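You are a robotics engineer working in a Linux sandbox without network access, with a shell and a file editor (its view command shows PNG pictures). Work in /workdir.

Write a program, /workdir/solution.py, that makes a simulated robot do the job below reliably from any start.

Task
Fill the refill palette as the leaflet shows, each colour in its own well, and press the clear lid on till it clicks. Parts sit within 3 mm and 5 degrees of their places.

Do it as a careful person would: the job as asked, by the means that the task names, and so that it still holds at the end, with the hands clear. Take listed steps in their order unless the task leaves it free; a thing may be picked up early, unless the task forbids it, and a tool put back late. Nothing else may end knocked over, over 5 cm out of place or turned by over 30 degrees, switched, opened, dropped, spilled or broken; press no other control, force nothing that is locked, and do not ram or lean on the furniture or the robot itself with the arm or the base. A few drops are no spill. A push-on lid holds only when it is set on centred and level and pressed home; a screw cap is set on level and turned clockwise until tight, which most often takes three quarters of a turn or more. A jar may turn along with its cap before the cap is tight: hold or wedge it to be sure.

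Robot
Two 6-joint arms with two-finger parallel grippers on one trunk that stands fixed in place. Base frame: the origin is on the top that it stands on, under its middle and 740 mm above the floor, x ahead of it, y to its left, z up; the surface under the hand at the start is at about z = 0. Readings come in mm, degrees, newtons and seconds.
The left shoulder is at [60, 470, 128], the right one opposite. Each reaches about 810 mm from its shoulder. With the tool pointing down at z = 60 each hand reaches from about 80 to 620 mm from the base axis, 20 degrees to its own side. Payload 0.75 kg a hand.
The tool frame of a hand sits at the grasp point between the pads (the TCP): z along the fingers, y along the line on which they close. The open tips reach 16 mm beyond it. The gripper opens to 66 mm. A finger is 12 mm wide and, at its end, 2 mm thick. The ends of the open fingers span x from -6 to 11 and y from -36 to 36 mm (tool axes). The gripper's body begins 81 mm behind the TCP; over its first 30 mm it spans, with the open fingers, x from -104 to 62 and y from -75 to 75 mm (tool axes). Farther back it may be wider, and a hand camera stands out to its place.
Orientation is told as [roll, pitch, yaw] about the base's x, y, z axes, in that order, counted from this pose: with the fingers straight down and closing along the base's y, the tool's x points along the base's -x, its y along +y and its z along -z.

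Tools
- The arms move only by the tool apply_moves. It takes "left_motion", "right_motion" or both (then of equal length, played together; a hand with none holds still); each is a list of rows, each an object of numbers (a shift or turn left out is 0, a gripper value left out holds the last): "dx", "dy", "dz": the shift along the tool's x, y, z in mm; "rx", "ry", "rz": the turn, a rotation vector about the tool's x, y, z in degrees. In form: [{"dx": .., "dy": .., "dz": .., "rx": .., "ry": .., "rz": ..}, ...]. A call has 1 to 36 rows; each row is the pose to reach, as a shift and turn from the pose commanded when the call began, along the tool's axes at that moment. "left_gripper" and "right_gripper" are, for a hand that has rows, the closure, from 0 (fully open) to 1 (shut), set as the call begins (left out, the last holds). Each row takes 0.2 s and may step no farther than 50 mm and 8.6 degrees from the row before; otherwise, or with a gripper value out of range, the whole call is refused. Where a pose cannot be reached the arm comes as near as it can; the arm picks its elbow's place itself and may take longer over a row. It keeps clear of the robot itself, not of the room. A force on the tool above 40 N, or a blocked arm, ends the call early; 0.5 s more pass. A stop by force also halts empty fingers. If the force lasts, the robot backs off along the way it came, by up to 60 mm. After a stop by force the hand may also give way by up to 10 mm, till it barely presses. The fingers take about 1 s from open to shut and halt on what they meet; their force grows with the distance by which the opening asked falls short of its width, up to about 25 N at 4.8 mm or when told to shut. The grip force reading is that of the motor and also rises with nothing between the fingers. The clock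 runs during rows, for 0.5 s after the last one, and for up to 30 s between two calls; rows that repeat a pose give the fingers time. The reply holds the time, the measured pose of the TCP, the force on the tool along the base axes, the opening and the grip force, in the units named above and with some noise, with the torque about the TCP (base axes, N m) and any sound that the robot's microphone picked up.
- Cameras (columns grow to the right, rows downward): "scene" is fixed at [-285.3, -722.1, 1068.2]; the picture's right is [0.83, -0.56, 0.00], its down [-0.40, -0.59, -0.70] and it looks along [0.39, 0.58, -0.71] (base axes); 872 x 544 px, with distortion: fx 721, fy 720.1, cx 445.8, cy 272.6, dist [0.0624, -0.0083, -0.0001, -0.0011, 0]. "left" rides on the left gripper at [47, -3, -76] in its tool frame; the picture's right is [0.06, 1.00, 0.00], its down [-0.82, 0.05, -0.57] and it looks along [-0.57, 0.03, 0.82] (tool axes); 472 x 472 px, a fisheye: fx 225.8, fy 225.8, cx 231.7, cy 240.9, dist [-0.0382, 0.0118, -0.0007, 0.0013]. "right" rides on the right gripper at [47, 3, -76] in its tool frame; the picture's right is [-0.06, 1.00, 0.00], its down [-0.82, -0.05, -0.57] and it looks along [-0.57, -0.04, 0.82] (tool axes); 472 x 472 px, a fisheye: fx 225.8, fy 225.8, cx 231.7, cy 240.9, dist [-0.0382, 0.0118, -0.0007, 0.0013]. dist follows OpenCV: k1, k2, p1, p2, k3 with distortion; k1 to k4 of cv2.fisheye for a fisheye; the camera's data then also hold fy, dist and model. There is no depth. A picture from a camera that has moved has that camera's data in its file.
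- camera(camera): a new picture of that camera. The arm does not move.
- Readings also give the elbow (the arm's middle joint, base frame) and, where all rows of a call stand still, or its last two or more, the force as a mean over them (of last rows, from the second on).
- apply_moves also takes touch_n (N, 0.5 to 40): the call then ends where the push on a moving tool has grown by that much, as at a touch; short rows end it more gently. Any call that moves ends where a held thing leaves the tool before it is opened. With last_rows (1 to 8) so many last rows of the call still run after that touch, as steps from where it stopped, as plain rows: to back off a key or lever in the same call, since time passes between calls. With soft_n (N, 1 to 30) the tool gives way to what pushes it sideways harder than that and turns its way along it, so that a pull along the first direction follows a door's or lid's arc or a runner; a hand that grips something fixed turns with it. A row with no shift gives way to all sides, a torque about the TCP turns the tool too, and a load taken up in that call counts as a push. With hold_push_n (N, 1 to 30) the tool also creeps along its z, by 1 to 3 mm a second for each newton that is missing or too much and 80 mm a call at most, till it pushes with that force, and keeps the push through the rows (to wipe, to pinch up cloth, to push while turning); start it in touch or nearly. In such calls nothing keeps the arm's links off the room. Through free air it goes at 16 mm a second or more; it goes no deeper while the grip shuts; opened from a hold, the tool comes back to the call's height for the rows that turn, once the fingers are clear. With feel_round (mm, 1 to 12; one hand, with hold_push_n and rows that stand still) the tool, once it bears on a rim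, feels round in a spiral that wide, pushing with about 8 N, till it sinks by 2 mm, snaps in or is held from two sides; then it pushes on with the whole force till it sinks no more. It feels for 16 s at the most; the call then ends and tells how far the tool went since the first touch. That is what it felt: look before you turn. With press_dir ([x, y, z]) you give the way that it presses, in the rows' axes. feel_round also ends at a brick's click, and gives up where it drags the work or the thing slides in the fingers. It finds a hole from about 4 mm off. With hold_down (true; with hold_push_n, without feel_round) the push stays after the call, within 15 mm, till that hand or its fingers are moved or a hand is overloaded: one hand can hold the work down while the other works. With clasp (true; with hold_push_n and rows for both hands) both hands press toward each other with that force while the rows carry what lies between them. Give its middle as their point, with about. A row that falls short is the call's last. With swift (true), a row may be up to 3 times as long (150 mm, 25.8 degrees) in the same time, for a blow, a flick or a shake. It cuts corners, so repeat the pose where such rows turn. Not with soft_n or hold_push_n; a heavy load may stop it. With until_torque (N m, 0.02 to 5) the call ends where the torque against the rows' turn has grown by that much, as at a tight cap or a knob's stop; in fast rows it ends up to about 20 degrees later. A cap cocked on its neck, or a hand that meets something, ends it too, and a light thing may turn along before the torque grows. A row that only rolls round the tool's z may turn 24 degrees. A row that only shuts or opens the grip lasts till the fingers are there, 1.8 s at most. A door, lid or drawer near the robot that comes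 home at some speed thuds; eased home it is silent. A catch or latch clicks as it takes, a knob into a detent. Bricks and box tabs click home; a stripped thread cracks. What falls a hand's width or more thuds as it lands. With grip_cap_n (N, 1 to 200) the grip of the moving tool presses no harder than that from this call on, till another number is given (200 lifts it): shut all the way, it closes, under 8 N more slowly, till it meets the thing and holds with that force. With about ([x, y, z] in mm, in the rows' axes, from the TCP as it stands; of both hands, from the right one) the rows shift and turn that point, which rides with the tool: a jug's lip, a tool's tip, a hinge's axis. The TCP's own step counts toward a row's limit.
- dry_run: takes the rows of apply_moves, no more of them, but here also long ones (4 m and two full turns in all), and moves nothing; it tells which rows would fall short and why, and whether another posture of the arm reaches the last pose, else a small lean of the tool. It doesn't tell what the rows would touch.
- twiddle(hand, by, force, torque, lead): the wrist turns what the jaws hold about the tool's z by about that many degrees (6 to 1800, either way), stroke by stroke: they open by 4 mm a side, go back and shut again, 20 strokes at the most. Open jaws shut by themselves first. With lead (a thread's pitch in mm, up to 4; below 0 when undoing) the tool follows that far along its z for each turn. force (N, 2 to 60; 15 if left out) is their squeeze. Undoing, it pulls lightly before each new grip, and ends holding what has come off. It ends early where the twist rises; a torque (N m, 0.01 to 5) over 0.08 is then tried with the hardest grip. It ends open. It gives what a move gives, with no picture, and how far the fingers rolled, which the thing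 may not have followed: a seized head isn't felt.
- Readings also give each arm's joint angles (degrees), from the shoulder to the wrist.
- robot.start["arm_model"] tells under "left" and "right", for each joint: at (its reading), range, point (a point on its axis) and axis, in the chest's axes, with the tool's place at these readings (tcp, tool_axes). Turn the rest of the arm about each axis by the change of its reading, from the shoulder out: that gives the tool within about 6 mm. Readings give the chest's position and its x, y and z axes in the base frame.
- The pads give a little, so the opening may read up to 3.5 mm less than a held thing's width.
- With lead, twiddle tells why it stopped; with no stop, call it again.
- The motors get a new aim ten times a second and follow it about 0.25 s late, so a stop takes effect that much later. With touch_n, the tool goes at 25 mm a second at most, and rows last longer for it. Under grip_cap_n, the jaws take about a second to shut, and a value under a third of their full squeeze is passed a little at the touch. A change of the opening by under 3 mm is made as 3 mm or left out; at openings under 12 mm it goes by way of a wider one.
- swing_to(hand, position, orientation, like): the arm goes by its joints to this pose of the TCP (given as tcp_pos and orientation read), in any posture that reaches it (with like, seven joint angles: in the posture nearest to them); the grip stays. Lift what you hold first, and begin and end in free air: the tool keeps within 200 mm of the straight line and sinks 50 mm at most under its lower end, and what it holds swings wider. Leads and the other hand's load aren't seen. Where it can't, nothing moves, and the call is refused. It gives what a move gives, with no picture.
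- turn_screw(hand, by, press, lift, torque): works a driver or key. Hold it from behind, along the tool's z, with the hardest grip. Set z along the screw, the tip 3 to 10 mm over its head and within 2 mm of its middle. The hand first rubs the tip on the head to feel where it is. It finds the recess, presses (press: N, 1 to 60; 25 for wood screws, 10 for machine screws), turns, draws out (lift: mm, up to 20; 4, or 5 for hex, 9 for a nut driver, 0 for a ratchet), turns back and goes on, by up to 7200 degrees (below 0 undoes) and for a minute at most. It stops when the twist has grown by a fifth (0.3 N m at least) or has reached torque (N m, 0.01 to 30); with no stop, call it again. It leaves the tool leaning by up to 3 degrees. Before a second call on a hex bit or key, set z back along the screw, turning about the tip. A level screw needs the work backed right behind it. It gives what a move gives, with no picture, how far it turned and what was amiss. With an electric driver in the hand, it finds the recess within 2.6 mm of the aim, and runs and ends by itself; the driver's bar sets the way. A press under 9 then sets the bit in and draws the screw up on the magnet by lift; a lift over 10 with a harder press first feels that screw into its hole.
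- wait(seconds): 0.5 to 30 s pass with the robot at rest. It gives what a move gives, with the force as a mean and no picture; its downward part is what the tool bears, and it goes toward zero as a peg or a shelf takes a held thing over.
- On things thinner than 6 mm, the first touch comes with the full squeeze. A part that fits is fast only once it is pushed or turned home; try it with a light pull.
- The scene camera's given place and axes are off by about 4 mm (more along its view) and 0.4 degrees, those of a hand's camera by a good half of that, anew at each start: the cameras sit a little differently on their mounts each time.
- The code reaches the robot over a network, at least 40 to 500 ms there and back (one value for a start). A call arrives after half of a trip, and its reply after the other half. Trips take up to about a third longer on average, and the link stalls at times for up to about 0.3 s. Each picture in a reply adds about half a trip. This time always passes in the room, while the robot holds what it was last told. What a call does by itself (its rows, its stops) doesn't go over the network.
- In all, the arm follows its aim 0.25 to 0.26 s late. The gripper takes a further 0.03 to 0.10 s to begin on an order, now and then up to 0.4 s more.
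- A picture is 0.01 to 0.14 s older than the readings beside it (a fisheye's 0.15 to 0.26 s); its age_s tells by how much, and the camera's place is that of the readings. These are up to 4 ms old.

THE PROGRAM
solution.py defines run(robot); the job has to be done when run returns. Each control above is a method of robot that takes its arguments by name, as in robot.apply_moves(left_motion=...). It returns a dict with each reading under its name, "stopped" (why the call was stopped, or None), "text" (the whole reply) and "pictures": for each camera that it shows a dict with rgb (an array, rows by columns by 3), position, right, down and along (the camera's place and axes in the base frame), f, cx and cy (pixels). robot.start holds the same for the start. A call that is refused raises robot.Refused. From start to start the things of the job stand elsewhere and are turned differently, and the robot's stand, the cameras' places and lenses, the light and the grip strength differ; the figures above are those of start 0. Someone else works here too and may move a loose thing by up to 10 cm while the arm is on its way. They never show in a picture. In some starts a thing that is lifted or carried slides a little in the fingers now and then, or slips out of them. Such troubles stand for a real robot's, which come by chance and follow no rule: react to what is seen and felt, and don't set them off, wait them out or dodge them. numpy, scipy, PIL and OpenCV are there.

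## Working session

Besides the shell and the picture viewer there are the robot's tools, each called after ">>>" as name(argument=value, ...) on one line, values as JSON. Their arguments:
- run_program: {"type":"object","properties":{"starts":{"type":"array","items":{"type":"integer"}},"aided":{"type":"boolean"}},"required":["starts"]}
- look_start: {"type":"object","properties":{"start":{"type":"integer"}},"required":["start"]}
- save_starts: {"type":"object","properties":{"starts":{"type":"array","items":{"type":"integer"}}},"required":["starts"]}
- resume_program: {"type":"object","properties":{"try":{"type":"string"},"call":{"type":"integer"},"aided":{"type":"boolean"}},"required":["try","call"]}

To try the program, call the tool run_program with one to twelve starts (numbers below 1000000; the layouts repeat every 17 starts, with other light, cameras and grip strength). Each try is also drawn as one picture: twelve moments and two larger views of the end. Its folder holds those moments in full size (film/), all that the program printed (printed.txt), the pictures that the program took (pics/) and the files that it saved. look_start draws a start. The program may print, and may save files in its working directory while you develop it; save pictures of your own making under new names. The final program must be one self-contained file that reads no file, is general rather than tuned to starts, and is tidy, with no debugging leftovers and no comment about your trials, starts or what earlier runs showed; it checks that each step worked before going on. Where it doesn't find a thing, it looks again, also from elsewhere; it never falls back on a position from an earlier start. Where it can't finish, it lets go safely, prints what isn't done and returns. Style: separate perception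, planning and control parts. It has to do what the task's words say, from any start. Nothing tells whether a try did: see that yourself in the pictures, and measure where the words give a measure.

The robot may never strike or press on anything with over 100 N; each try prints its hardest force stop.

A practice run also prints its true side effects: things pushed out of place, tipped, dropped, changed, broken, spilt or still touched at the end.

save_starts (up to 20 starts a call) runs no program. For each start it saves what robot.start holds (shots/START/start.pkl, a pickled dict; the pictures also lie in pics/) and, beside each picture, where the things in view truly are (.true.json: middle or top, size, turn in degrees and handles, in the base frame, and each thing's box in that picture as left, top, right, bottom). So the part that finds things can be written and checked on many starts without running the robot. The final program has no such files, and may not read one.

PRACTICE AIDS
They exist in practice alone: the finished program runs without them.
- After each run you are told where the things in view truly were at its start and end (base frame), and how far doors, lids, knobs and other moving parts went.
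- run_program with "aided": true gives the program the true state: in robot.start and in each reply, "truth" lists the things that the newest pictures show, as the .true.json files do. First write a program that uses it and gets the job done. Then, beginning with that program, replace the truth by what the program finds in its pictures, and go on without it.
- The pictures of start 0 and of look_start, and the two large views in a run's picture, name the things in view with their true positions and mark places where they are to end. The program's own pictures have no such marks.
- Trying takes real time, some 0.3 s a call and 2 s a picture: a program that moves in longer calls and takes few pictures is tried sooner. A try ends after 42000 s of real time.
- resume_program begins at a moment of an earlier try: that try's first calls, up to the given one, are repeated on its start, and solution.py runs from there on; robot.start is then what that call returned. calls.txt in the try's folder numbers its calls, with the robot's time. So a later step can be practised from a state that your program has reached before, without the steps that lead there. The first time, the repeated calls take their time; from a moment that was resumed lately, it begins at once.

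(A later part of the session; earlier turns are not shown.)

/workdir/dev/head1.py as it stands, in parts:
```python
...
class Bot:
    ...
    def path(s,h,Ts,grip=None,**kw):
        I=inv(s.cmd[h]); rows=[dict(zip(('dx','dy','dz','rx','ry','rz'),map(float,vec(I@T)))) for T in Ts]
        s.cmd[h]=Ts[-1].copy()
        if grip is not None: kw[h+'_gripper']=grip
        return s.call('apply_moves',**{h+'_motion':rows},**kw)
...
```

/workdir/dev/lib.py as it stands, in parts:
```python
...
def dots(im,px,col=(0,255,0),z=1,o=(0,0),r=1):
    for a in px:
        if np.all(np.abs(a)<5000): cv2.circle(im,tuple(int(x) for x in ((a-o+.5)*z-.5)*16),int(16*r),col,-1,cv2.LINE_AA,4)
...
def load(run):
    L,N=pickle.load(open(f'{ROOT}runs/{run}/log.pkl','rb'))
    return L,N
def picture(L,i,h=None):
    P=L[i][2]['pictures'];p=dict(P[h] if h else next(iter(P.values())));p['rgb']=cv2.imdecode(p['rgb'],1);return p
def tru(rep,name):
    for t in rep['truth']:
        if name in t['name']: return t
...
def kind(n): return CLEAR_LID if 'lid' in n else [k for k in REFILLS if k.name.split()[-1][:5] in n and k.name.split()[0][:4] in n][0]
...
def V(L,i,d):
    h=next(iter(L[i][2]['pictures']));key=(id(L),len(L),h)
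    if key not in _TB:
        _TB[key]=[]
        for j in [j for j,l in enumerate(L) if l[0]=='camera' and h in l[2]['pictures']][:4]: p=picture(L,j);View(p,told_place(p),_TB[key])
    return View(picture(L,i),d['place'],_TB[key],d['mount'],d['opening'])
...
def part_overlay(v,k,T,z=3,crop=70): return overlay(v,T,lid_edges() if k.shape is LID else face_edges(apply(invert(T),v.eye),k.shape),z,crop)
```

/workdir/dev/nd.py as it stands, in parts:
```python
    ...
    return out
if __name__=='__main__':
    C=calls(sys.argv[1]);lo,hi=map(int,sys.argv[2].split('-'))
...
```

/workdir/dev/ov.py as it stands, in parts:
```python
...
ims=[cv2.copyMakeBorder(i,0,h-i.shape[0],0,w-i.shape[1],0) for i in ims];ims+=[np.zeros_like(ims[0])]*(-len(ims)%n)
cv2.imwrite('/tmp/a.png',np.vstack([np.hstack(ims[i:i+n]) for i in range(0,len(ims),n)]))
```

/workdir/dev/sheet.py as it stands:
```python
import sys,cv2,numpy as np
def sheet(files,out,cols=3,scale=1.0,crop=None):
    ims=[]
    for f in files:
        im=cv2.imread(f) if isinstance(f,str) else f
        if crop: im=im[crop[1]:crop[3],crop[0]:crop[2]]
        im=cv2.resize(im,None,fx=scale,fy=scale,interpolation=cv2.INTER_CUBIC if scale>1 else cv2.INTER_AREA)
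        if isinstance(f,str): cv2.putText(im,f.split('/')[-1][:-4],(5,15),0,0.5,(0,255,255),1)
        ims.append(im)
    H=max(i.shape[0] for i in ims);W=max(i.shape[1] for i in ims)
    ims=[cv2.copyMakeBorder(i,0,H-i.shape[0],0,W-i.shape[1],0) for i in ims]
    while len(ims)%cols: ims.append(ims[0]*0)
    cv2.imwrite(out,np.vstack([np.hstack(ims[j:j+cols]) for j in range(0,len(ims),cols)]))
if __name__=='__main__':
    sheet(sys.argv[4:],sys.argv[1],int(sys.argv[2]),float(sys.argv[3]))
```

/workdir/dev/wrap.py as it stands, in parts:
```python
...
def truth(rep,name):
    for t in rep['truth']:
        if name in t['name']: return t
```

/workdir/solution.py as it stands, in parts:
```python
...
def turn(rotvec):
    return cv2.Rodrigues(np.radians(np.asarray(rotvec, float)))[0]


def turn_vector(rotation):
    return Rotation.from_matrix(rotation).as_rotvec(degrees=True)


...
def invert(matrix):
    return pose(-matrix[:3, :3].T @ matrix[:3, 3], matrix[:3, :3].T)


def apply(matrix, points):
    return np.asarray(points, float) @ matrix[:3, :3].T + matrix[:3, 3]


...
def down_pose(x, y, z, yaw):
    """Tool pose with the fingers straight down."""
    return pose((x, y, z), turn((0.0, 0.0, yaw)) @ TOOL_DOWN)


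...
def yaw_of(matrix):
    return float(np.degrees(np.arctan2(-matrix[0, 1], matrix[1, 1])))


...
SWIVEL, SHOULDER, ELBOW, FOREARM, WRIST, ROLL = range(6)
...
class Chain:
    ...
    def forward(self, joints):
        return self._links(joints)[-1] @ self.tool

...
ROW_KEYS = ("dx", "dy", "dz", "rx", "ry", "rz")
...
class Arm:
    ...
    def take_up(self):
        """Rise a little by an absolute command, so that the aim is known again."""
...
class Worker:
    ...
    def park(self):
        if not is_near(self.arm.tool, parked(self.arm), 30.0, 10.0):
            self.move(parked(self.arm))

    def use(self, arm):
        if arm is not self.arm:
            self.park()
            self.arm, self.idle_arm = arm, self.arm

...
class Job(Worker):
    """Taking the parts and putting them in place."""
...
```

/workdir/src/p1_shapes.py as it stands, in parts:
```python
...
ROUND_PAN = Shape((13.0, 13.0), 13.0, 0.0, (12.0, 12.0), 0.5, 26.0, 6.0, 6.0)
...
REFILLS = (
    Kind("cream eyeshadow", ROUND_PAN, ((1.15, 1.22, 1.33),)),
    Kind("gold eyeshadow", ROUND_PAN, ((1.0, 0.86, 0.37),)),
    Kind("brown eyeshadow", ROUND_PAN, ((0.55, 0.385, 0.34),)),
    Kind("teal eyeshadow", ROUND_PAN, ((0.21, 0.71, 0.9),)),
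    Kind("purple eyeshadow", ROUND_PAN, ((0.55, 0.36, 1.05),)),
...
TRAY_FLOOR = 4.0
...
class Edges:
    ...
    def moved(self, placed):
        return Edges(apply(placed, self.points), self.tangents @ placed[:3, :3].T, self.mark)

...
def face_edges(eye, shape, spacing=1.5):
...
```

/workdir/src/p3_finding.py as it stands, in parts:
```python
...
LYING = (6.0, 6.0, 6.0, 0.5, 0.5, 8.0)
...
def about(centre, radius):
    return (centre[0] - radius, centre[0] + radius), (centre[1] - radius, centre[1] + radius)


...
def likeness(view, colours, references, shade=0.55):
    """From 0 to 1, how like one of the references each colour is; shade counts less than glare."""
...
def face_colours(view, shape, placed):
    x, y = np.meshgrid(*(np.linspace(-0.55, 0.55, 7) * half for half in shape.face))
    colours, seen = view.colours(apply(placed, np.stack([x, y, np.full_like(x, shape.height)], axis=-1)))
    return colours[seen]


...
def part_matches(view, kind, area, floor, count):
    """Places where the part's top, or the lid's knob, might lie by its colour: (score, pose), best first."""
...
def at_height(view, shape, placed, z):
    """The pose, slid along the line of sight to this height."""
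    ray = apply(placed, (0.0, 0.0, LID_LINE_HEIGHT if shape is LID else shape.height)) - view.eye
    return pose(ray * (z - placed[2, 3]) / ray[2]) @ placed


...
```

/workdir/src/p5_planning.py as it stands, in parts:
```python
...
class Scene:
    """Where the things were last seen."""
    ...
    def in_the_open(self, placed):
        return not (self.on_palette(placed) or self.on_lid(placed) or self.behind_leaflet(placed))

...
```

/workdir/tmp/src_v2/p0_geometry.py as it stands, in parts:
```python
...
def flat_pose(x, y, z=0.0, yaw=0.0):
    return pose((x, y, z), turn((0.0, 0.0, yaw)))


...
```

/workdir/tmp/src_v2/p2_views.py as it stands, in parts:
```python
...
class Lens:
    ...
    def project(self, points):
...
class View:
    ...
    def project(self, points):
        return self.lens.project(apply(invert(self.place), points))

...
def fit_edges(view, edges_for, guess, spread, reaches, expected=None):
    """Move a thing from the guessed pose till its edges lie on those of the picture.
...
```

```bash
cd /workdir; python3 - <<'P'
import pickle,re
o=pickle.load(open('runs/017_start6/dry.pkl','rb'))
print(o[0][3].keys())
for b,z,rel,rep in o:
    t=[l for l in rep['text'].split('\n') if 'row' in l or 'EXC' in l or 'reach' in l]
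    s=' '.join(t)
    m=re.search(r'\(row (\d+): (.*?);',s)
    print(b,z,rel,(230-5*(int(m.group(1))-2),m.group(2)) if m else s[:200])
print(o[5][3]['text'])
P
```

```text
dict_keys(['stopped', 'text', 'left hand would fall short', 'truth', 'pictures'])
-90 22 -150 (230, 'joint 6 at its end (1 is at the shoulder)')
-90 22 -120 (230, 'joint 6 at its end (1 is at the shoulder)')
-90 22 -90 (230, 'joint 6 at its end (1 is at the shoulder)')
-90 22 -60 (170, "the arm would meet the robot's body")
-90 22 -30 (155, "the arm would meet the robot's body")
-90 22 0 (130, "the arm would meet the robot's body")
-90 22 30 (145, "the arm would meet the robot's body")
-90 22 60 (165, "the arm would meet the robot's body")
-90 22 90 (165, "the arm would meet the robot's body")
-90 22 120 (170, "the arm would meet the robot's body")
-90 22 150 (155, "the arm would meet the robot's body")
-90 65 -150 (230, 'joint 6 at its end (1 is at the shoulder)')
-90 65 -120 (230, 'joint 6 at its end (1 is at the shoulder)')
-90 65 -90 (230, 'joint 6 at its end (1 is at the shoulder)')
-90 65 -60 (160, "the arm would meet the robot's body")
-90 65 -30 (145, "the arm would meet the robot's body")
-90 65 0 (120, "the arm would meet the robot's body")
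-90 65 30 (130, "the arm would meet the robot's body")
-90 65 60 (150, "the arm would meet the robot's body")
-90 65 90 (155, "the arm would meet the robot's body")
-90 65 120 (160, "the arm would meet the robot's body")
-90 65 150 (145, "the arm would meet the robot's body")
-90 125 -150 (230, 'joint 6 at its end (1 is at the shoulder)')
-90 125 -120 (230, 'joint 6 at its end (1 is at the shoulder)')
-90 125 -90 (230, 'joint 6 at its end (1 is at the shoulder)')
-90 125 -60 (90, "the arm would meet the robot's body")
-90 125 -30 every row is in reach
-90 125 0 every row is in reach
-90 125 30 every row is in reach
-90 125 60 (90, "the arm would meet the robot's body")
-90 125 90 (90, "the arm would meet the robot's body")
-90 125 120 (90, "the arm would meet the robot's body")
-90 125 150 every row is in reach
-45 22 -150 (230, 'joint 6 at its end (1 is at the shoulder)')
-45 22 -120 (175, "the arm would meet the robot's body")
-45 22 -90 (170, "the arm would meet the robot's body")
-45 22 -60 (175, "the arm would meet the robot's body")
-45 22 -30 (150, "the arm would meet the robot's body")
-45 22 0 (130, "the arm would meet the robot's body")
-45 22 30 (160, "the arm would meet the robot's body")
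-45 22 60 (175, "the arm would meet the robot's body")
-45 22 90 (170, "the arm would meet the robot's body")
-45 22 120 (175, "the arm would meet the robot's body")
-45 22 150 (150, "the arm would meet the robot's body")
-45 65 -150 (230, 'joint 6 at its end (1 is at the shoulder)')
-45 65 -120 (160, "the arm would meet the robot's body")
-45 65 -90 (160, "the arm would meet the robot's body")
-45 65 -60 (160, "the arm would meet the robot's body")
-45 65 -30 (135, "the arm would meet the robot's body")
-45 65 0 (120, "the arm would meet the robot's body")
-45 65 30 (145, "the arm would meet the robot's body")
-45 65 60 (160, "the arm would meet the robot's body")
-45 65 90 (160, "the arm would meet the robot's body")
-45 65 120 (160, "the arm would meet the robot's body")
-45 65 150 (135, "the arm would meet the robot's body")
-45 125 -150 (230, 'joint 6 at its end (1 is at the shoulder)')
-45 125 -120 every row is in reach
-45 125 -90 (90, "the arm would meet the robot's body")
-45 125 -60 (90, "the arm would meet the robot's body")
-45 125 -30 every row is in reach
-45 125 0 every row is in reach
-45 125 30 every row is in reach
-45 125 60 (90, "the arm would meet the robot's body")
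-45 125 90 (90, "the arm would meet the robot's body")
-45 125 120 (90, "the arm would meet the robot's body")
-45 125 150 every row is in reach
left hand would fall short: row 22, 23, 24, 25, 26, 27, 28, 29, 30 (row 22: the arm would meet the robot's body; short by 5.0 mm and 0.0 degrees; no clear posture reaches the last pose from here)
```

```bash
cd /workdir; cat > dev/y1.py <<'P'
def run(robot):
    import pickle,re
    job=Job(robot);job.idle_arm.take_up();job.arm.take_up();job.use(job.idle_arm);job.park()
    out=[]
    def go(arm,tag,C,b,z,yaw,radii,pitch=0):
        F=arm.chain.forward(arm.aim);o=invert(F);y0=yaw_of(F)
        def row(x,y,z,yaw,pitch=0):
            d=apply(o,(x,y,z))
            if pitch:
                r=turn_vector(o[:3,:3]@down_pose(0,0,0,yaw)[:3,:3]@turn((0,pitch,0)))
            else: r=(0,0,-(yaw-y0))
            return dict(zip(ROW_KEYS,map(float,[*d,*r])))
        u=np.array([np.cos(np.radians(b)),np.sin(np.radians(b))])
        rows=[row(*(C+u*270),160,yaw)]+[row(*(C+u*r),z,yaw,pitch) for r in radii]
        try: t=robot.dry_run(**{arm.hand+'_motion':rows})['text']
        except Exception as e: t='EXC '+str(e)
        m=re.search(r'\(row (\d+): (.*?);',t)
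        out.append((arm.hand,tag,b,z,yaw,pitch,(int(radii[max(0,int(m.group(1))-2)]),m.group(2)) if m else (0,t[:60])))
    for arm in (job.arm,job.idle_arm):
        S=arm.chain.points[SHOULDER][:2];side=np.sign(S[1])
        for b in ((0,45,90) if side>0 else (0,-45)):
            for z in (22,125):
                for yaw in range(-180,91,30):
                    go(arm,'trunk',np.zeros(2),b,z,side*yaw,np.arange(190,19,-5))
    arm=job.arm;S=arm.chain.points[SHOULDER][:2]
    for b in (-90,-68,0):
        for z in (22,45,85,105):
            for rel in (0,15,45,90,170):
                go(arm,'shoulder',S,b,z,b+rel,np.arange(190,89,-3))
    for b in (-68,):
        for pitch in (15,-15,30,-30):
            for rel in (0,45,90):
                go(arm,'shoulder',S,b,22,b+rel,np.arange(190,89,-3),pitch)
    pickle.dump(out,open('dry.pkl','wb'))
P
for f in src/p*.py dev/y1.py; do cat $f; echo; echo; done > solution.py
```

```text
(no output)
```

>>> run_program(starts=[6])

```text
start 6: the program ran to its end; ended at 47 s after 175 calls; force stops 0; side effects: none; picture: runs/018_start6/film.png
truly, at the start (base frame, mm): refill palette middle [294.0, 65.0, 7.0], turned -93.0 degrees; cream eyeshadow refill middle [69.0, 333.0, 6.0], turned -91.0 degrees; gold eyeshadow refill middle [283.0, 213.0, 10.0], turned -90.0 degrees; brown eyeshadow refill middle [283.0, 357.0, 10.0], turned -90.0 degrees; teal eyeshadow refill middle [145.0, 240.0, 6.0], turned 171.0 degrees; purple eyeshadow refill middle [229.0, 357.0, 10.0], turned -90.0 degrees; black eyeshadow refill middle [283.0, 309.0, 10.0], turned -90.0 degrees; pink blusher refill middle [342.0, 245.0, 10.0], turned -86.0 degrees; orange blusher refill middle [342.0, 325.0, 10.0], turned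 -95.0 degrees; double-ended brush middle [117.0, -79.0, 6.0], turned 30.0 degrees; mini lip gloss middle [190.0, -265.0, 10.0], turned 97.0 degrees; clear palette lid middle [310.0, -218.0, 28.0], turned -87.0 degrees; lit mirror middle [475.0, -542.0, 105.0], turned -90.0 degrees; blue plug middle [350.0, -536.0, 5.0], turned -90.0 degrees; purple pyjama top middle [528.0, -353.0, 44.0], its own corners (two of the hem, then the upper outer ends) [[622.0, -345.0, 4.0], [518.0, -371.0, 2.0], [609.0, -224.0, 12.0], [597.0, -412.0, 1.0]], the middle of its top edge [418.0, -321.0, 4.0], 12% lying open; blue plug middle [349.0, -604.0, 5.0], turned -90.0 degrees
truly, at the end (base frame, mm): refill palette middle [294.0, 65.0, 7.0], turned -93.0 degrees; cream eyeshadow refill middle [69.0, 333.0, 6.0], turned -91.0 degrees; gold eyeshadow refill middle [283.0, 213.0, 10.0], turned -90.0 degrees; brown eyeshadow refill middle [283.0, 357.0, 10.0], turned -90.0 degrees; teal eyeshadow refill middle [145.0, 240.0, 6.0], turned 171.0 degrees; purple eyeshadow refill middle [229.0, 357.0, 10.0], turned -90.0 degrees; black eyeshadow refill middle [283.0, 309.0, 10.0], turned -90.0 degrees; pink blusher refill middle [342.0, 245.0, 10.0], turned -86.0 degrees; orange blusher refill middle [342.0, 325.0, 10.0], turned -95.0 degrees; double-ended brush middle [117.0, -79.0, 6.0], turned 30.0 degrees; mini lip gloss middle [190.0, -265.0, 10.0], turned 97.0 degrees; clear palette lid middle [310.0, -218.0, 28.0], turned -87.0 degrees; blue plug middle [350.0, -536.0, 5.0], turned -90.0 degrees; lit mirror middle [475.0, -542.0, 105.0], turned -90.0 degrees; blue lead middle [246.0, -570.0, 2.0]; blue plug middle [349.0, -604.0, 5.0], turned -90.0 degrees
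```

```bash
cd /workdir; python3 - <<'P'
import pickle,re,itertools
o=pickle.load(open('runs/018_start6/dry.pkl','rb'))
for k,g in itertools.groupby(o,lambda r:(r[0],r[1],r[2],r[3],r[5])):
    print(k,' '.join('%d:%d%s'%(r[4]-r[2],r[6][0],'' if 'body' in r[6][1] or 'every' in r[6][1] else '('+r[6][1][:12]+')') for r in g))
P
```

```text
('left', 'trunk', 0, 22, 0) -180:115 -150:75 -120:100 -90:100 -60:100 -30:75 0:80 30:75 60:100 90:100
('left', 'trunk', 0, 125, 0) -180:80 -150:35 -120:55 -90:55 -60:55 -30:25 0:40 30:0 60:55 90:85(joint 6 at i)
('left', 'trunk', 45, 22, 0) -225:90 -195:120 -165:110 -135:90 -105:105 -75:105 -45:90 -15:80 15:75 45:115(joint 6 at i)
('left', 'trunk', 45, 125, 0) -225:55 -195:90 -165:25 -135:55 -105:60 -75:60 -45:35 -15:45 15:30 45:115(joint 6 at i)
('left', 'trunk', 90, 22, 0) -270:100 -240:100 -210:110 -180:130 -150:75 -120:100 -90:100 -60:100 -30:75 0:190(joint 6 at i)
('left', 'trunk', 90, 125, 0) -270:80 -240:75 -210:120 -180:100 -150:70 -120:85 -90:80 -60:55 -30:70 0:190(joint 6 at i)
('right', 'trunk', 0, 22, 0) 180:120 150:75 120:105 90:100 60:105 30:75 0:80 -30:75 -60:100 -90:100
('right', 'trunk', 0, 125, 0) 180:85 150:40 120:55 90:55 60:55 30:25 0:40 -30:0 -60:55 -90:90(joint 6 at i)
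('right', 'trunk', -45, 22, 0) 225:95 195:120 165:110 135:95 105:105 75:105 45:90 15:80 -15:80 -45:120(joint 6 at i)
('right', 'trunk', -45, 125, 0) 225:55 195:90 165:25 135:55 105:65 75:60 45:40 15:50 -15:30 -45:120(joint 6 at i)
('left', 'shoulder', -90, 22, 0) 0:130 15:133 45:157 90:166 170:151
('left', 'shoulder', -90, 45, 0) 0:127 15:127 45:154 90:166 170:133
('left', 'shoulder', -90, 85, 0) 0:118 15:115 45:133 90:148 170:118
('left', 'shoulder', -90, 105, 0) 0:115 15:106 45:127 90:142 170:112
('left', 'shoulder', -68, 22, 0) 0:133 15:145 45:166 90:166 170:151
('left', 'shoulder', -68, 45, 0) 0:124 15:136 45:160 90:163 170:136
('left', 'shoulder', -68, 85, 0) 0:115 15:127 45:142 90:145 170:112
('left', 'shoulder', -68, 105, 0) 0:106 15:97 45:106 90:127 170:106
('left', 'shoulder', 0, 22, 0) 0:133 15:145 45:169 90:169 170:154
('left', 'shoulder', 0, 45, 0) 0:127 15:139 45:166 90:166 170:136
('left', 'shoulder', 0, 85, 0) 0:118 15:127 45:145 90:145 170:118
('left', 'shoulder', 0, 105, 0) 0:0 15:0 45:94 90:100 170:0
('left', 'shoulder', -68, 22, 15) 0:118 45:157 90:166
('left', 'shoulder', -68, 22, -15) 0:181 45:175 90:169
('left', 'shoulder', -68, 22, 30) 0:112 45:145 90:178
('left', 'shoulder', -68, 22, -30) 0:190 45:190 90:172
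```

```bash
cd /workdir; cat runs/016_start9/printed.txt; python3 dev/sm.py 016_start9 -q | head -30; python3 dev/sm.py 016_start9 24 62 -v | cut -c1-170 | grep -v "search_part [^c]" | grep -v "track_part [^c]"
```

```text
Setback with the cream eyeshadow: it no longer lies where it was seen.
Setback with the cream eyeshadow: it no longer lies where it was seen.
Setback with the cream eyeshadow: it no longer lies where it was seen.
Setback with the cream eyeshadow: it no longer lies where it was seen.
Setback with the cream eyeshadow: it no longer lies where it was seen.
Setback with the orange blusher: it doesn't go in.
The palette is filled and its lid is on.
calls 559 pics 158 real 926 cpu 52
   5     0 survey pal (336.2 45.6 0.0 y-93.7 t0.0) lid None read 10 missing []
  14     0 calibrate right off [-0.95 -0.23  0.14  0.53 -0.43  5.74] lift 0.1 n 4 pal (329.6 42.2 0.0 y-94.6 t0.0)
  24     0 calibrate left off [-1.12 -0.09 -0.1   1.86  1.72 -2.19] lift 0.4 n 4 pal (320.2 46.5 0.0 y-93.7 t0.0)
  41     0 put_in_place {'part': 'cream eyeshadow'}
  47     0 recover {}
  48   124 put_in_place {'part': 'cream eyeshadow'}
  65     0 recover {}
  66   169 put_in_place {'part': 'cream eyeshadow'}
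  77     0 recover {}
  78   189 put_in_place {'part': 'cream eyeshadow'}
 106     0 recover {}
 107   256 put_in_place {'part': 'cream eyeshadow'}
 111     0 recover {}
 112   261 put_in_place {'part': 'cream eyeshadow'}
 167     0 check_seated off [-0.56 -0.    0.  ] yaw -40.4
 167     0 put_in_place {'part': 'gold eyeshadow'}
 198     0 check_seated off [-0.44 -0.01  0.  ] yaw -40.7
 198     0 put_in_place {'part': 'brown eyeshadow'}
 225     0 check_seated off [-0.12  0.47  0.  ] yaw -9.8
 225     0 put_in_place {'part': 'teal eyeshadow'}
 251     0 check_seated off [-0.08  0.39  0.  ] yaw -0.4
 251     0 put_in_place {'part': 'purple eyeshadow'}
 277     0 check_seated off [-0.31 -0.01  0.  ] yaw -1.0
 277     0 put_in_place {'part': 'black eyeshadow'}
 305     0 check_seated off [0.29 0.12 0.  ] yaw -40.3
 305     0 put_in_place {'part': 'pink blusher'}
 335     0 check_seated off [-1.59 -1.16  0.  ] yaw -0.5
 335     0 put_in_place {'part': 'orange blusher'}
 410     0 recover {}
 417   656 put_in_place {'part': 'orange blusher'}
  24     0 look left (294.1 75.3 68.8 y-77.7 t0.2) op 66.0
  24     0 calibrate left off [-1.12 -0.09 -0.1   1.86  1.72 -2.19] lift 0.4 n 4 pal (320.2 46.5 0.0 y-93.7 t0.0)
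  26     0 look left (200.6 169.6 126.0 y0.0 t0.3) op 66.0
  26     0 track_part clear lid (239.4 8.5 8.0 y90.0 t0.0) -> (238.0 7.4 10.9 y88.6 t0.1) n119 s0.55
  26     0 track_part clear lid (110.4 178.0 8.0 y136.0 t0.0) -> None
  26     0 track_part clear lid (369.9 238.0 8.0 y162.0 t0.0) -> None
  26     0 track_part clear lid (281.4 242.5 8.0 y178.0 t0.0) -> (280.2 242.8 9.9 y177.7 t0.4) n110 s0.38
  26     0 track_part clear lid (236.4 116.5 8.0 y178.0 t0.0) -> None
  26     0 search_part clear lid floor 8 None
  28     0 look left (319.3 220.0 124.8 y-0.0 t0.2) op 66.0
  28     0 track_part clear lid (424.8 259.7 8.0 y130.0 t0.0) -> None
  28     0 track_part clear lid (423.3 138.2 8.0 y42.0 t0.0) -> None
  28     0 track_part clear lid (396.3 208.7 8.0 y10.0 t0.0) -> None
  28     0 search_part clear lid floor 8 None
  30     0 look left (318.5 20.0 125.3 y-0.1 t0.1) op 66.0
  30     0 track_part clear lid (285.8 -132.1 8.0 y88.0 t0.0) -> None
  30     0 track_part clear lid (419.3 95.9 8.0 y90.0 t0.0) -> None
  30     0 track_part clear lid (281.3 182.9 8.0 y82.0 t0.0) -> None
  30     0 search_part clear lid floor 8 None
  32     0 look left (179.5 -0.5 124.1 y-0.2 t0.2) op 66.0
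  32     0 track_part clear lid (231.9 -23.6 8.0 y178.0 t0.0) -> None
  32     0 track_part clear lid (230.4 52.9 8.0 y98.0 t0.0) -> None
  32     0 track_part clear lid (107.4 151.9 8.0 y18.0 t0.0) -> None
  32     0 track_part clear lid (206.4 -97.1 8.0 y176.0 t0.0) -> (204.8 -96.5 14.7 y177.0 t0.0) n111 s0.38
  32     0 track_part clear lid (230.4 40.9 8.0 y176.0 t0.0) -> None
  32     0 search_part clear lid floor 8 None
  34     0 look left (208.5 330.2 124.7 y0.1 t0.2) op 66.0
  34     0 track_part clear lid (373.7 272.7 8.0 y106.0 t0.0) -> None
  34     0 track_part clear lid (237.2 224.7 8.0 y4.0 t0.0) -> None
  34     0 track_part clear lid (111.2 205.2 8.0 y72.0 t0.0) -> None
  34     0 track_part clear lid (246.2 169.2 8.0 y90.0 t0.0) -> None
  34     0 track_part clear lid (280.7 262.2 8.0 y178.0 t0.0) -> None
  34     0 search_part clear lid floor 8 None
  36     0 look left (259.4 200.2 123.9 y-90.2 t0.3) op 66.0
  36     0 track_part clear lid (427.2 262.1 8.0 y110.0 t0.0) -> None
  36     0 track_part clear lid (394.2 178.1 8.0 y178.0 t0.0) -> None
  36     0 track_part clear lid (395.7 215.6 8.0 y164.0 t0.0) -> None
  36     0 track_part clear lid (394.2 203.6 8.0 y14.0 t0.0) -> None
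  36     0 search_part clear lid floor 8 None
  39     0 look right (199.9 -170.1 122.8 y-0.1 t0.3) op 66.0
  39     0 track_part clear lid (314.8 -213.3 8.0 y88.0 t0.0) -> (313.9 -212.9 10.7 y89.5 t0.0) n159 s0.61
  39     0 track_part clear lid (226.3 -274.8 8.0 y46.0 t0.0) -> None
  39     0 track_part clear lid (304.3 -207.3 8.0 y2.0 t0.0) -> None
  39     0 search_part clear lid floor 8 (313.9 -212.9 10.7 y89.5 t0.0) n159 s0.61
  41     0 look right (362.8 -213.4 94.5 y-0.6 t0.5) op 32.0
  41     0 track_part clear lid (314.9 -213.4 8.0 y90.0 t0.0) -> (314.6 -214.0 7.7 y89.4 t0.1) n294 s0.78
  41     0 search_part clear lid floor 8 (314.6 -214.0 7.7 y89.4 t0.1) n294 s0.78
  41     0 track_part cream eyeshadow (399.1 -224.0 4.0 y-0.0 t0.0) -> (399.5 -223.9 8.0 y-0.0 t0.0) n28 s0.58
  41     0 track_part cream eyeshadow (399.1 -212.0 4.0 y-0.0 t0.0) -> None
  41     0 search_part cream eyeshadow floor 4 (399.5 -223.9 8.0 y-0.0 t0.0) n28 s0.58
  41     0 put_in_place {'part': 'cream eyeshadow'}
  43     0 look right (354.1 -207.0 71.0 y160.1 t0.1) op 36.0
  43     0 track_part cream eyeshadow (426.9 -94.3 4.0 y-0.0 t0.0) -> None
  43     0 track_part cream eyeshadow (374.4 -335.8 4.0 y-0.0 t0.0) -> (373.0 -340.3 -2.5 y0.0 t0.0) n26 s0.54
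  43     0 track_part cream eyeshadow (461.4 -250.3 4.0 y-0.0 t0.0) -> None
  43     0 track_part cream eyeshadow (425.4 -260.8 4.0 y-0.0 t0.0) -> None
  43     0 track_part cream eyeshadow (407.4 -298.3 4.0 y-0.0 t0.0) -> None
  43     0 search_part cream eyeshadow floor 4 (373.0 -340.3 -2.5 y0.0 t0.0) n26 s0.54
  45     0 look right (326.8 -320.4 68.3 y160.2 t0.2) op 36.0
  45     0 track_part cream eyeshadow (403.0 -316.2 4.0 y-0.0 t0.0) -> None
  45     0 track_part cream eyeshadow (404.5 -304.2 4.0 y-0.0 t0.0) -> None
  45     0 track_part cream eyeshadow (370.0 -350.7 4.0 y-0.0 t0.0) -> (370.0 -350.1 6.1 y-0.0 t0.0) n22 s0.46
  45     0 track_part cream eyeshadow (404.5 -328.2 4.0 y-0.0 t0.0) -> None
  45     0 track_part cream eyeshadow (403.0 -206.7 4.0 y-0.0 t0.0) -> None
  45     0 search_part cream eyeshadow floor 4 (370.0 -350.1 6.1 y-0.0 t0.0) n22 s0.46
  47     0 look right (366.7 -348.7 40.6 y159.8 t0.1) op 36.0
  47     0 track_part cream eyeshadow (369.9 -350.5 0.0 y160.0 t0.0) -> None
  47     0 recover {}
  48   124 put_in_place {'part': 'cream eyeshadow'}
  50     0 look right (323.5 -334.2 68.4 y159.9 t0.1) op 36.0
  50     0 track_part cream eyeshadow (402.4 -319.5 4.0 y-0.0 t0.0) -> None
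  50     0 track_part cream eyeshadow (369.4 -352.5 4.0 y-0.0 t0.0) -> None
  50     0 track_part cream eyeshadow (402.4 -307.5 4.0 y-0.0 t0.0) -> None
  50     0 track_part cream eyeshadow (414.4 -408.0 4.0 y-0.0 t0.0) -> None
  50     0 track_part cream eyeshadow (423.4 -273.0 4.0 y-0.0 t0.0) -> None
  50     0 search_part cream eyeshadow floor 4 None
  50     0 search_part cream eyeshadow floor 11 None
  50     0 search_part cream eyeshadow floor 25 None
  52     0 look right (322.3 -334.7 125.9 y160.1 t0.1) op 36.0
  52     0 track_part cream eyeshadow (403.6 -318.7 4.0 y-0.0 t0.0) -> None
  52     0 track_part cream eyeshadow (403.6 -306.7 4.0 y-0.0 t0.0) -> None
  52     0 track_part cream eyeshadow (424.6 -270.7 4.0 y-0.0 t0.0) -> None
  52     0 track_part cream eyeshadow (412.6 -464.2 4.0 y-0.0 t0.0) -> (415.6 -463.2 3.9 y0.0 t0.0) n14 s0.64
  52     0 track_part cream eyeshadow (369.1 -351.7 4.0 y-0.0 t0.0) -> (370.2 -351.7 1.2 y0.0 t0.0) n22 s0.46
  52     0 search_part cream eyeshadow floor 4 (415.6 -463.2 3.9 y0.0 t0.0) n14 s0.64
  54     0 look right (199.0 -170.6 122.8 y0.0 t0.6) op 36.0
  54     0 track_part cream eyeshadow (242.2 -90.7 4.0 y-0.0 t0.0) -> None
  54     0 track_part cream eyeshadow (195.7 -90.7 4.0 y-0.0 t0.0) -> (196.5 -89.3 1.1 y0.0 t0.0) n24 s0.50
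  54     0 track_part cream eyeshadow (242.2 44.3 4.0 y-0.0 t0.0) -> (242.1 46.7 3.7 y-0.0 t0.1) n25 s0.52
  54     0 track_part cream eyeshadow (170.2 -323.2 4.0 y-0.0 t0.0) -> (169.0 -323.1 3.6 y-0.0 t0.1) n24 s0.50
  54     0 track_part cream eyeshadow (210.7 -90.7 4.0 y-0.0 t0.0) -> (209.5 -89.3 1.5 y0.0 t0.0) n28 s0.58
  54     0 search_part cream eyeshadow floor 4 (209.5 -89.3 1.5 y0.0 t0.0) n28 s0.58
  57     0 look left (256.8 -71.2 71.7 y20.0 t0.2) op 36.0
  57     0 track_part cream eyeshadow (163.0 -146.2 4.0 y-0.0 t0.0) -> (162.1 -144.3 2.5 y-0.0 t0.0) n13 s0.50
  57     0 track_part cream eyeshadow (130.0 -57.7 4.0 y-0.0 t0.0) -> None
  57     0 track_part cream eyeshadow (145.0 -111.7 4.0 y-0.0 t0.0) -> None
  57     0 track_part cream eyeshadow (164.5 -134.2 4.0 y-0.0 t0.0) -> None
  57     0 track_part cream eyeshadow (281.5 -84.7 4.0 y-0.0 t0.0) -> None
  57     0 search_part cream eyeshadow floor 4 (162.1 -144.3 2.5 y-0.0 t0.0) n13 s0.50
  60     0 look right (212.8 -144.4 72.0 y-0.1 t0.3) op 36.0
  60     0 track_part cream eyeshadow (165.1 -184.7 4.0 y-0.0 t0.0) -> None
  60     0 track_part cream eyeshadow (165.1 -196.7 4.0 y-0.0 t0.0) -> None
  60     0 track_part cream eyeshadow (225.1 -90.2 4.0 y-0.0 t0.0) -> (226.8 -92.0 1.8 y0.0 t0.0) n15 s0.56
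  60     0 track_part cream eyeshadow (166.6 -172.7 4.0 y-0.0 t0.0) -> None
  60     0 track_part cream eyeshadow (213.1 -88.7 4.0 y-0.0 t0.0) -> None
  60     0 search_part cream eyeshadow floor 4 (226.8 -92.0 1.8 y0.0 t0.0) n15 s0.56
```

```bash
cd /workdir; python3 - <<'P'
import sys;sys.path.insert(0,'dev')
from lib import *
L,N=load('016_start9')
print({t['name']:t['centre'] for t in L[0][2]['truth'] if 'centre' in t})
print([ (k,None if v is None else v[:2,3]) for i,t,d in N if t=='survey' for k,v in d['hints'].items()])
ims=[]
for c in (41,43,45,54,57,60):
    d=[d for i,t,d in N if i==c and t=='look'][0];v=V(L,c,d);im=picture(L,c)['rgb'][...,::-1].copy()
    for i,t,d in N:
        if i==c and t=='track_part' and d['fit'] and 'cream' in d['part']:
            e=face_edges(apply(invert(d['fit']['pose']),v.eye),ROUND_PAN)[0].moved(d['fit']['pose']);dots(im,v.project(e.points),(0,0,255),r=.6)
    cv2.putText(im,str(c),(5,20),0,.6,(0,255,255),2);ims.append(im[:400])
cv2.imwrite('/tmp/a.png',np.vstack([np.hstack(ims[:3]),np.hstack(ims[3:])]))
P
```

```text
{'refill palette': [322.0, 46.0, 7.0], 'cream eyeshadow refill': [106.0, 183.0, 6.0], 'gold eyeshadow refill': [287.0, 211.0, 10.0], 'brown eyeshadow refill': [296.0, 355.0, 10.0], 'teal eyeshadow refill': [133.0, 270.0, 6.0], 'purple eyeshadow refill': [242.0, 358.0, 10.0], 'black eyeshadow refill': [293.0, 307.0, 10.0], 'pink blusher refill': [348.0, 240.0, 10.0], 'orange blusher refill': [353.0, 320.0, 10.0], 'double-ended brush': [102.0, -152.0, 6.0], 'mini lip gloss': [208.0, -268.0, 10.0], 'clear palette lid': [310.0, -210.0, 28.0], 'palette leaflet': [515.0, 60.0, 133.0], 'lid tray': [280.0, -210.0, 13.0], 'blue eyeshadow refill': [290.0, 259.0, 10.0], 'refill tray': [294.0, 283.0, 7.0]}
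[('cream eyeshadow', array([120.5, 180.5])), ('gold eyeshadow', array([303.5, 212. ])), ('brown eyeshadow', array([309.5, 356. ])), ('teal eyeshadow', array([146. , 267.5])), ('purple eyeshadow', array([255.5, 359. ])), ('black eyeshadow', array([308., 308.])), ('blue eyeshadow', array([305., 260.])), ('green eyeshadow', array([254., 311.])), ('pink blusher', array([363.5, 240.5])), ('orange blusher', array([368. , 321.5])), ('brush', array([ 119., -154.])), ('lip gloss', array([ 227., -271.]))]
```

View /tmp/a.png

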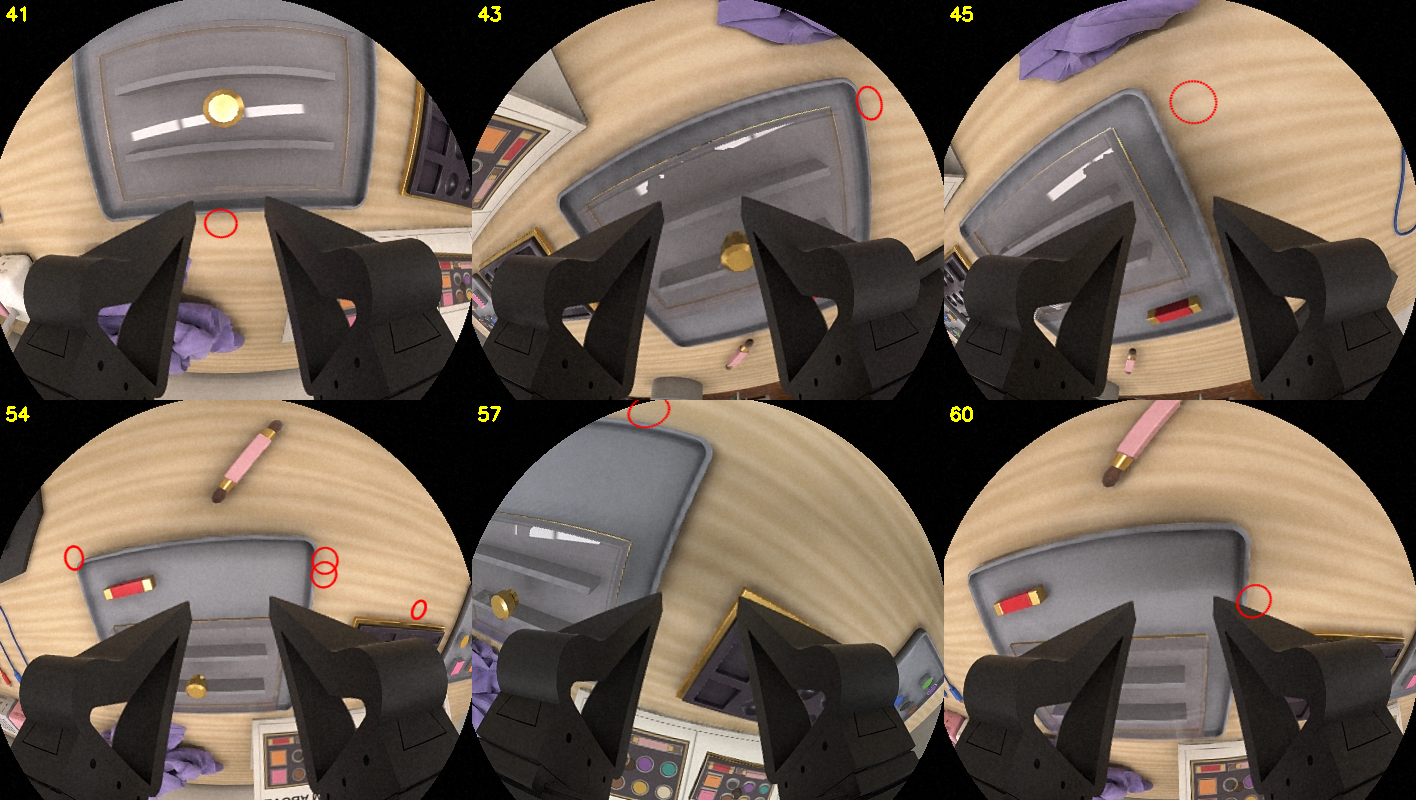

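```bash
cd /workdir; cat > dev/y2.py <<'P'
"""Candidates for each refill in hand pictures, labelled by the truth."""
import sys;sys.path.insert(0,'/workdir/dev')
from lib import *
out=[]
for run in sys.argv[2:]:
    L,N=load(run);T={};looks={i:d for i,t,d in N if t=='look'};k=0
    for i,(n,kw,rep) in enumerate(L):
        for t in rep.get('truth') or []: T[t['name']]=t
        if i not in looks: continue
        d=looks[i]
        if d['tool'][2,3]<55: continue
        k+=1
        if k%3 and not ('9' in run and 40<i<112): continue
        v=V(L,i,d)
        for kd in REFILLS:
            tt=[t for nm,t in T.items() if kd.name.split()[-1][:5] in nm and kd.name.split()[0][:4] in nm]
            if not tt: continue
            c=np.array(tt[0]['centre'])
            for score,g in part_matches(v,kd,about(v.eye,200.),TRAY_FLOOR,4):
                fit=fit_edges(v,lambda eye:face_edges(eye,kd.shape),g,LYING,(5,4,3,2,2))
                col=face_colours(v,kd.shape,fit.pose)
                if len(col)<10: continue
                lk=likeness(v,col,kd.colours,shade=1.5).mean()
                if lk<0.2 or fit.support<0.4 or fit.count<10: continue
                p=at_height(v,kd.shape,fit.pose,c[2]-6.5)
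                out.append(dict(run=run,call=i,kind=kd.name,score=score,like=lk,support=fit.support,count=fit.count,shares=fit.shares,pose=fit.pose,dist=np.linalg.norm(p[:2,3]-c[:2]),z=c[2],col=np.median(col,axis=0),sd=col.std(axis=0).mean(),eye=v.eye))
pickle.dump(out,open(sys.argv[1],'wb'))
P
export OMP_NUM_THREADS=1; time (python3 dev/y2.py tmp/y2a.pkl 016_start0 016_start3 016_start6 016_start7 & python3 dev/y2.py tmp/y2b.pkl 016_start9 016_start11 016_start13 016_start14; wait)
python3 - <<'P'
import sys;sys.path.insert(0,'dev')
from lib import *
o=pickle.load(open('tmp/y2a.pkl','rb'))+pickle.load(open('tmp/y2b.pkl','rb'))
q=lambda a,ps:np.round(np.percentile(a,ps),2) if len(a) else '-'
for kd in REFILLS:
    a=[r for r in o if r['kind']==kd.name and r['like']>.25 and r['support']>.45 and r['count']>=12 and (kd.shape.period!=180 or min(r['shares'][:2])>.25)]
    t=[r for r in a if r['dist']<16 and r['z']<12];f=[r for r in a if r['dist']>30]
    print(kd.name,len(t),len(f))
    for k in('score','like','support','count'): print('   ',k,'T',q([r[k] for r in t],(2,10,50)),'F',q([r[k] for r in f],(50,90,99)))
P
```

```text
cream eyeshadow 14 239
    score T [0.25 0.42 0.71] F [0.21 0.29 0.44]
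    like T [0.64 0.65 0.95] F [0.49 0.65 0.88]
    support T [0.75 0.86 1.  ] F [0.52 0.63 0.75]
    count T [36.04 41.1  48.  ] F [20. 25. 29.]
gold eyeshadow 24 4
    score T [0.13 0.16 0.77] F [0.16 0.19 0.2 ]
    like T [0.57 0.84 0.95] F [0.35 0.48 0.5 ]
    support T [0.72 0.93 1.  ] F [0.48 0.52 0.54]
    count T [20.76 28.   46.5 ] F [23.   25.1  25.91]
brown eyeshadow 9 16
    score T [0.58 0.62 0.75] F [0.24 0.42 0.54]
    like T [0.76 0.78 0.89] F [0.6  0.78 0.8 ]
    support T [0.93 0.98 1.  ] F [0.52 0.63 0.68]
    count T [22. 22. 48.] F [21.5 26.  32.1]
teal eyeshadow 14 5
    score T [0.3  0.59 0.78] F [0.13 0.24 0.24]
    like T [0.48 0.83 0.97] F [0.3  0.31 0.31]
    support T [0.59 0.96 1.  ] F [0.5  0.57 0.6 ]
    count T [19.04 22.3  47.5 ] F [23.   27.4  28.84]
purple eyeshadow 25 3
    score T [0.13 0.14 0.87] F [0.15 0.22 0.24]
    like T [0.57 0.92 0.96] F [0.26 0.32 0.33]
    support T [0.54 0.61 0.9 ] F [0.52 0.53 0.54]
    count T [20.  25.6 43. ] F [23.   24.6  24.96]
black eyeshadow 20 123
    score T [0.4  0.44 0.84] F [0.29 0.39 0.46]
    like T [0.61 0.8  0.91] F [0.46 0.68 0.79]
    support T [0.7 1.  1. ] F [0.5  0.66 0.99]
    count T [15.28 35.2  48.  ] F [22.   26.8  47.56]
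blue eyeshadow 40 4
    score T [0.14 0.16 0.86] F [0.21 0.53 0.63]
    like T [0.36 0.93 0.97] F [0.72 0.78 0.79]
    support T [0.48 0.66 0.86] F [0.58 0.66 0.67]
    count T [19.  20.9 34. ] F [15.   17.4  17.94]
green eyeshadow 37 0
    score T [0.13 0.18 0.89] F -
    like T [0.5  0.91 0.97] F -
    support T [0.47 0.8  0.96] F -
    count T [22.72 38.6  46.  ] F -
pink blusher 47 6
    score T [0.19 0.24 0.46] F [0.28 0.36 0.36]
    like T [0.33 0.47 0.82] F [0.45 0.47 0.47]
    support T [0.47 0.5  0.68] F [0.54 0.63 0.68]
    count T [18.92 25.6  45.  ] F [40.5 48.  51.6]
orange blusher 40 31
    score T [0.2  0.22 0.31] F [0.2  0.29 0.34]
    like T [0.43 0.47 0.69] F [0.4  0.54 0.66]
    support T [0.46 0.47 0.64] F [0.58 0.74 0.93]
    count T [22.68 34.8  45.5 ] F [39.  48.  53.4]
brush 18 9
    score T [0.36 0.41 0.74] F [0.21 0.38 0.56]
    like T [0.74 0.78 0.87] F [0.53 0.7  0.87]
    support T [0.69 0.71 0.92] F [0.59 0.69 0.73]
    count T [ 75.34  76.7  101.5 ] F [65.   75.4  80.44]
lip gloss 19 31
    score T [0.32 0.4  0.59] F [0.34 0.6  0.68]
    like T [0.46 0.52 0.72] F [0.57 0.77 0.84]
    support T [0.49 0.59 0.78] F [0.66 0.79 0.82]
    count T [40.44 48.6  64.  ] F [54.  65.  67.4]
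real	2m35.506s
user	4m20.549s
sys	0m1.020s
```

```bash
cd /workdir; cat > dev/y3.py <<'P'
import sys;sys.path.insert(0,'/workdir/dev')
from lib import *
o=pickle.load(open('tmp/y2a.pkl','rb'))+pickle.load(open('tmp/y2b.pkl','rb'))
LG={r:load(r) for r in set(x['run'] for x in o)}
SC={}
for r,(L,N) in LG.items():
    s=Scene();d=[d for i,t,d in N if t=='survey'][0];s.palette=[d['pal'] for i,t,d in N if t=='calibrate'][-1];s.leaflet=d['leaflet']
    t=tru(L[0][2],'clear');s.lid.pose=flat_pose(*t['centre'][:2],8,t['yaw']);SC[r]=s
o=[r for r in o if r['like']>.25 and r['support']>.45 and r['count']>=12 and (kind(r['kind']).shape.period!=180 or min(r['shares'][:2])>.25) and SC[r['run']].in_the_open(r['pose'])]
for r in o: r['q']=r['score']*r['support'];r['off']=np.linalg.norm((r['pose'][:3,3]-r['eye'])[:2])/r['eye'][2]
def crop(r):
    L,N=LG[r['run']];d=[d for i,t,d in N if i==r['call'] and t=='look'][0];v=V(L,r['call'],d)
    im=part_overlay(v,kind(r['kind']),r['pose'],2,40);im=cv2.resize(im,(160,160))
    cv2.putText(im,'%s %.2f %.2f'%(r['kind'][:5],r['score'],r['support']),(2,12),0,.42,(255,255,0),1);cv2.putText(im,'%s/%d'%(r['run'][9:],r['call']),(2,155),0,.4,(255,255,0),1);return im
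if __name__=='__main__':
    q=lambda a,ps:np.round(np.percentile(a,ps),2) if len(a) else '-'
    best={}
    for r in o:
        if r['dist']<16 and r['z']<12:
            k=(r['run'],r['call'],r['kind'])
            if k not in best or best[k]['q']<r['q']: best[k]=r
    T=list(best.values());F=[r for r in o if r['dist']>30]
    for kd in REFILLS:
        t=[r for r in T if r['kind']==kd.name];f=[r for r in F if r['kind']==kd.name]
        print(kd.name,len(t),len(f),'q T',q([r['q'] for r in t],(0,10,50)),'near',q([r['q'] for r in t if r['off']<.4],(0,10,50)),'sup near',q([r['support'] for r in t if r['off']<.4],(0,10,50)),'F',q([r['q'] for r in f],(50,90,100)))
    ims=[crop(r) for r in sorted(F,key=lambda r:-r['q'])[:24]]+[crop(r) for r in sorted(T,key=lambda r:r['q'])[:24]]
    cv2.imwrite('/tmp/a.png',np.vstack([np.hstack(ims[i:i+8]) for i in range(0,48,8)]))
P
python3 dev/y3.py
```

```text
cream eyeshadow 13 213 q T [0.32 0.36 0.72] near [0.32 0.33 0.68] sup near [0.73 0.81 1.  ] F [0.11 0.17 0.23]
gold eyeshadow 19 0 q T [0.68 0.71 0.78] near [0.85 0.86 0.89] sup near [1. 1. 1.] F -
brown eyeshadow 9 15 q T [0.57 0.62 0.75] near [0.73 0.73 0.75] sup near [1. 1. 1.] F [0.15 0.25 0.39]
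teal eyeshadow 13 0 q T [0.56 0.64 0.76] near [0.56 0.63 0.83] sup near [1. 1. 1.] F -
purple eyeshadow 21 0 q T [0.53 0.59 0.77] near [0.53 0.57 0.9 ] sup near [0.58 0.61 1.  ] F -
black eyeshadow 20 50 q T [0.22 0.43 0.84] near [0.82 0.84 0.88] sup near [1. 1. 1.] F [0.17 0.24 0.33]
blue eyeshadow 33 4 q T [0.27 0.6  0.74] near [0.66 0.67 0.83] sup near [0.71 0.84 0.91] F [0.11 0.34 0.43]
green eyeshadow 31 0 q T [0.74 0.79 0.88] near [0.74 0.8  0.88] sup near [0.83 0.88 1.  ] F -
pink blusher 25 0 q T [0.11 0.6  0.86] near [0.59 0.65 0.81] sup near [0.68 0.75 0.9 ] F -
orange blusher 20 14 q T [0.08 0.67 0.88] near [0.75 0.78 0.86] sup near [0.89 0.91 0.99] F [0.09 0.12 0.13]
brush 15 1 q T [0.26 0.49 0.67] near [0.54 0.58 0.79] sup near [0.68 0.82 0.95] F [0.27 0.27 0.27]
lip gloss 16 2 q T [0.31 0.36 0.51] near [0.45 0.46 0.52] sup near [0.61 0.63 0.78] F [0.12 0.12 0.12]
```

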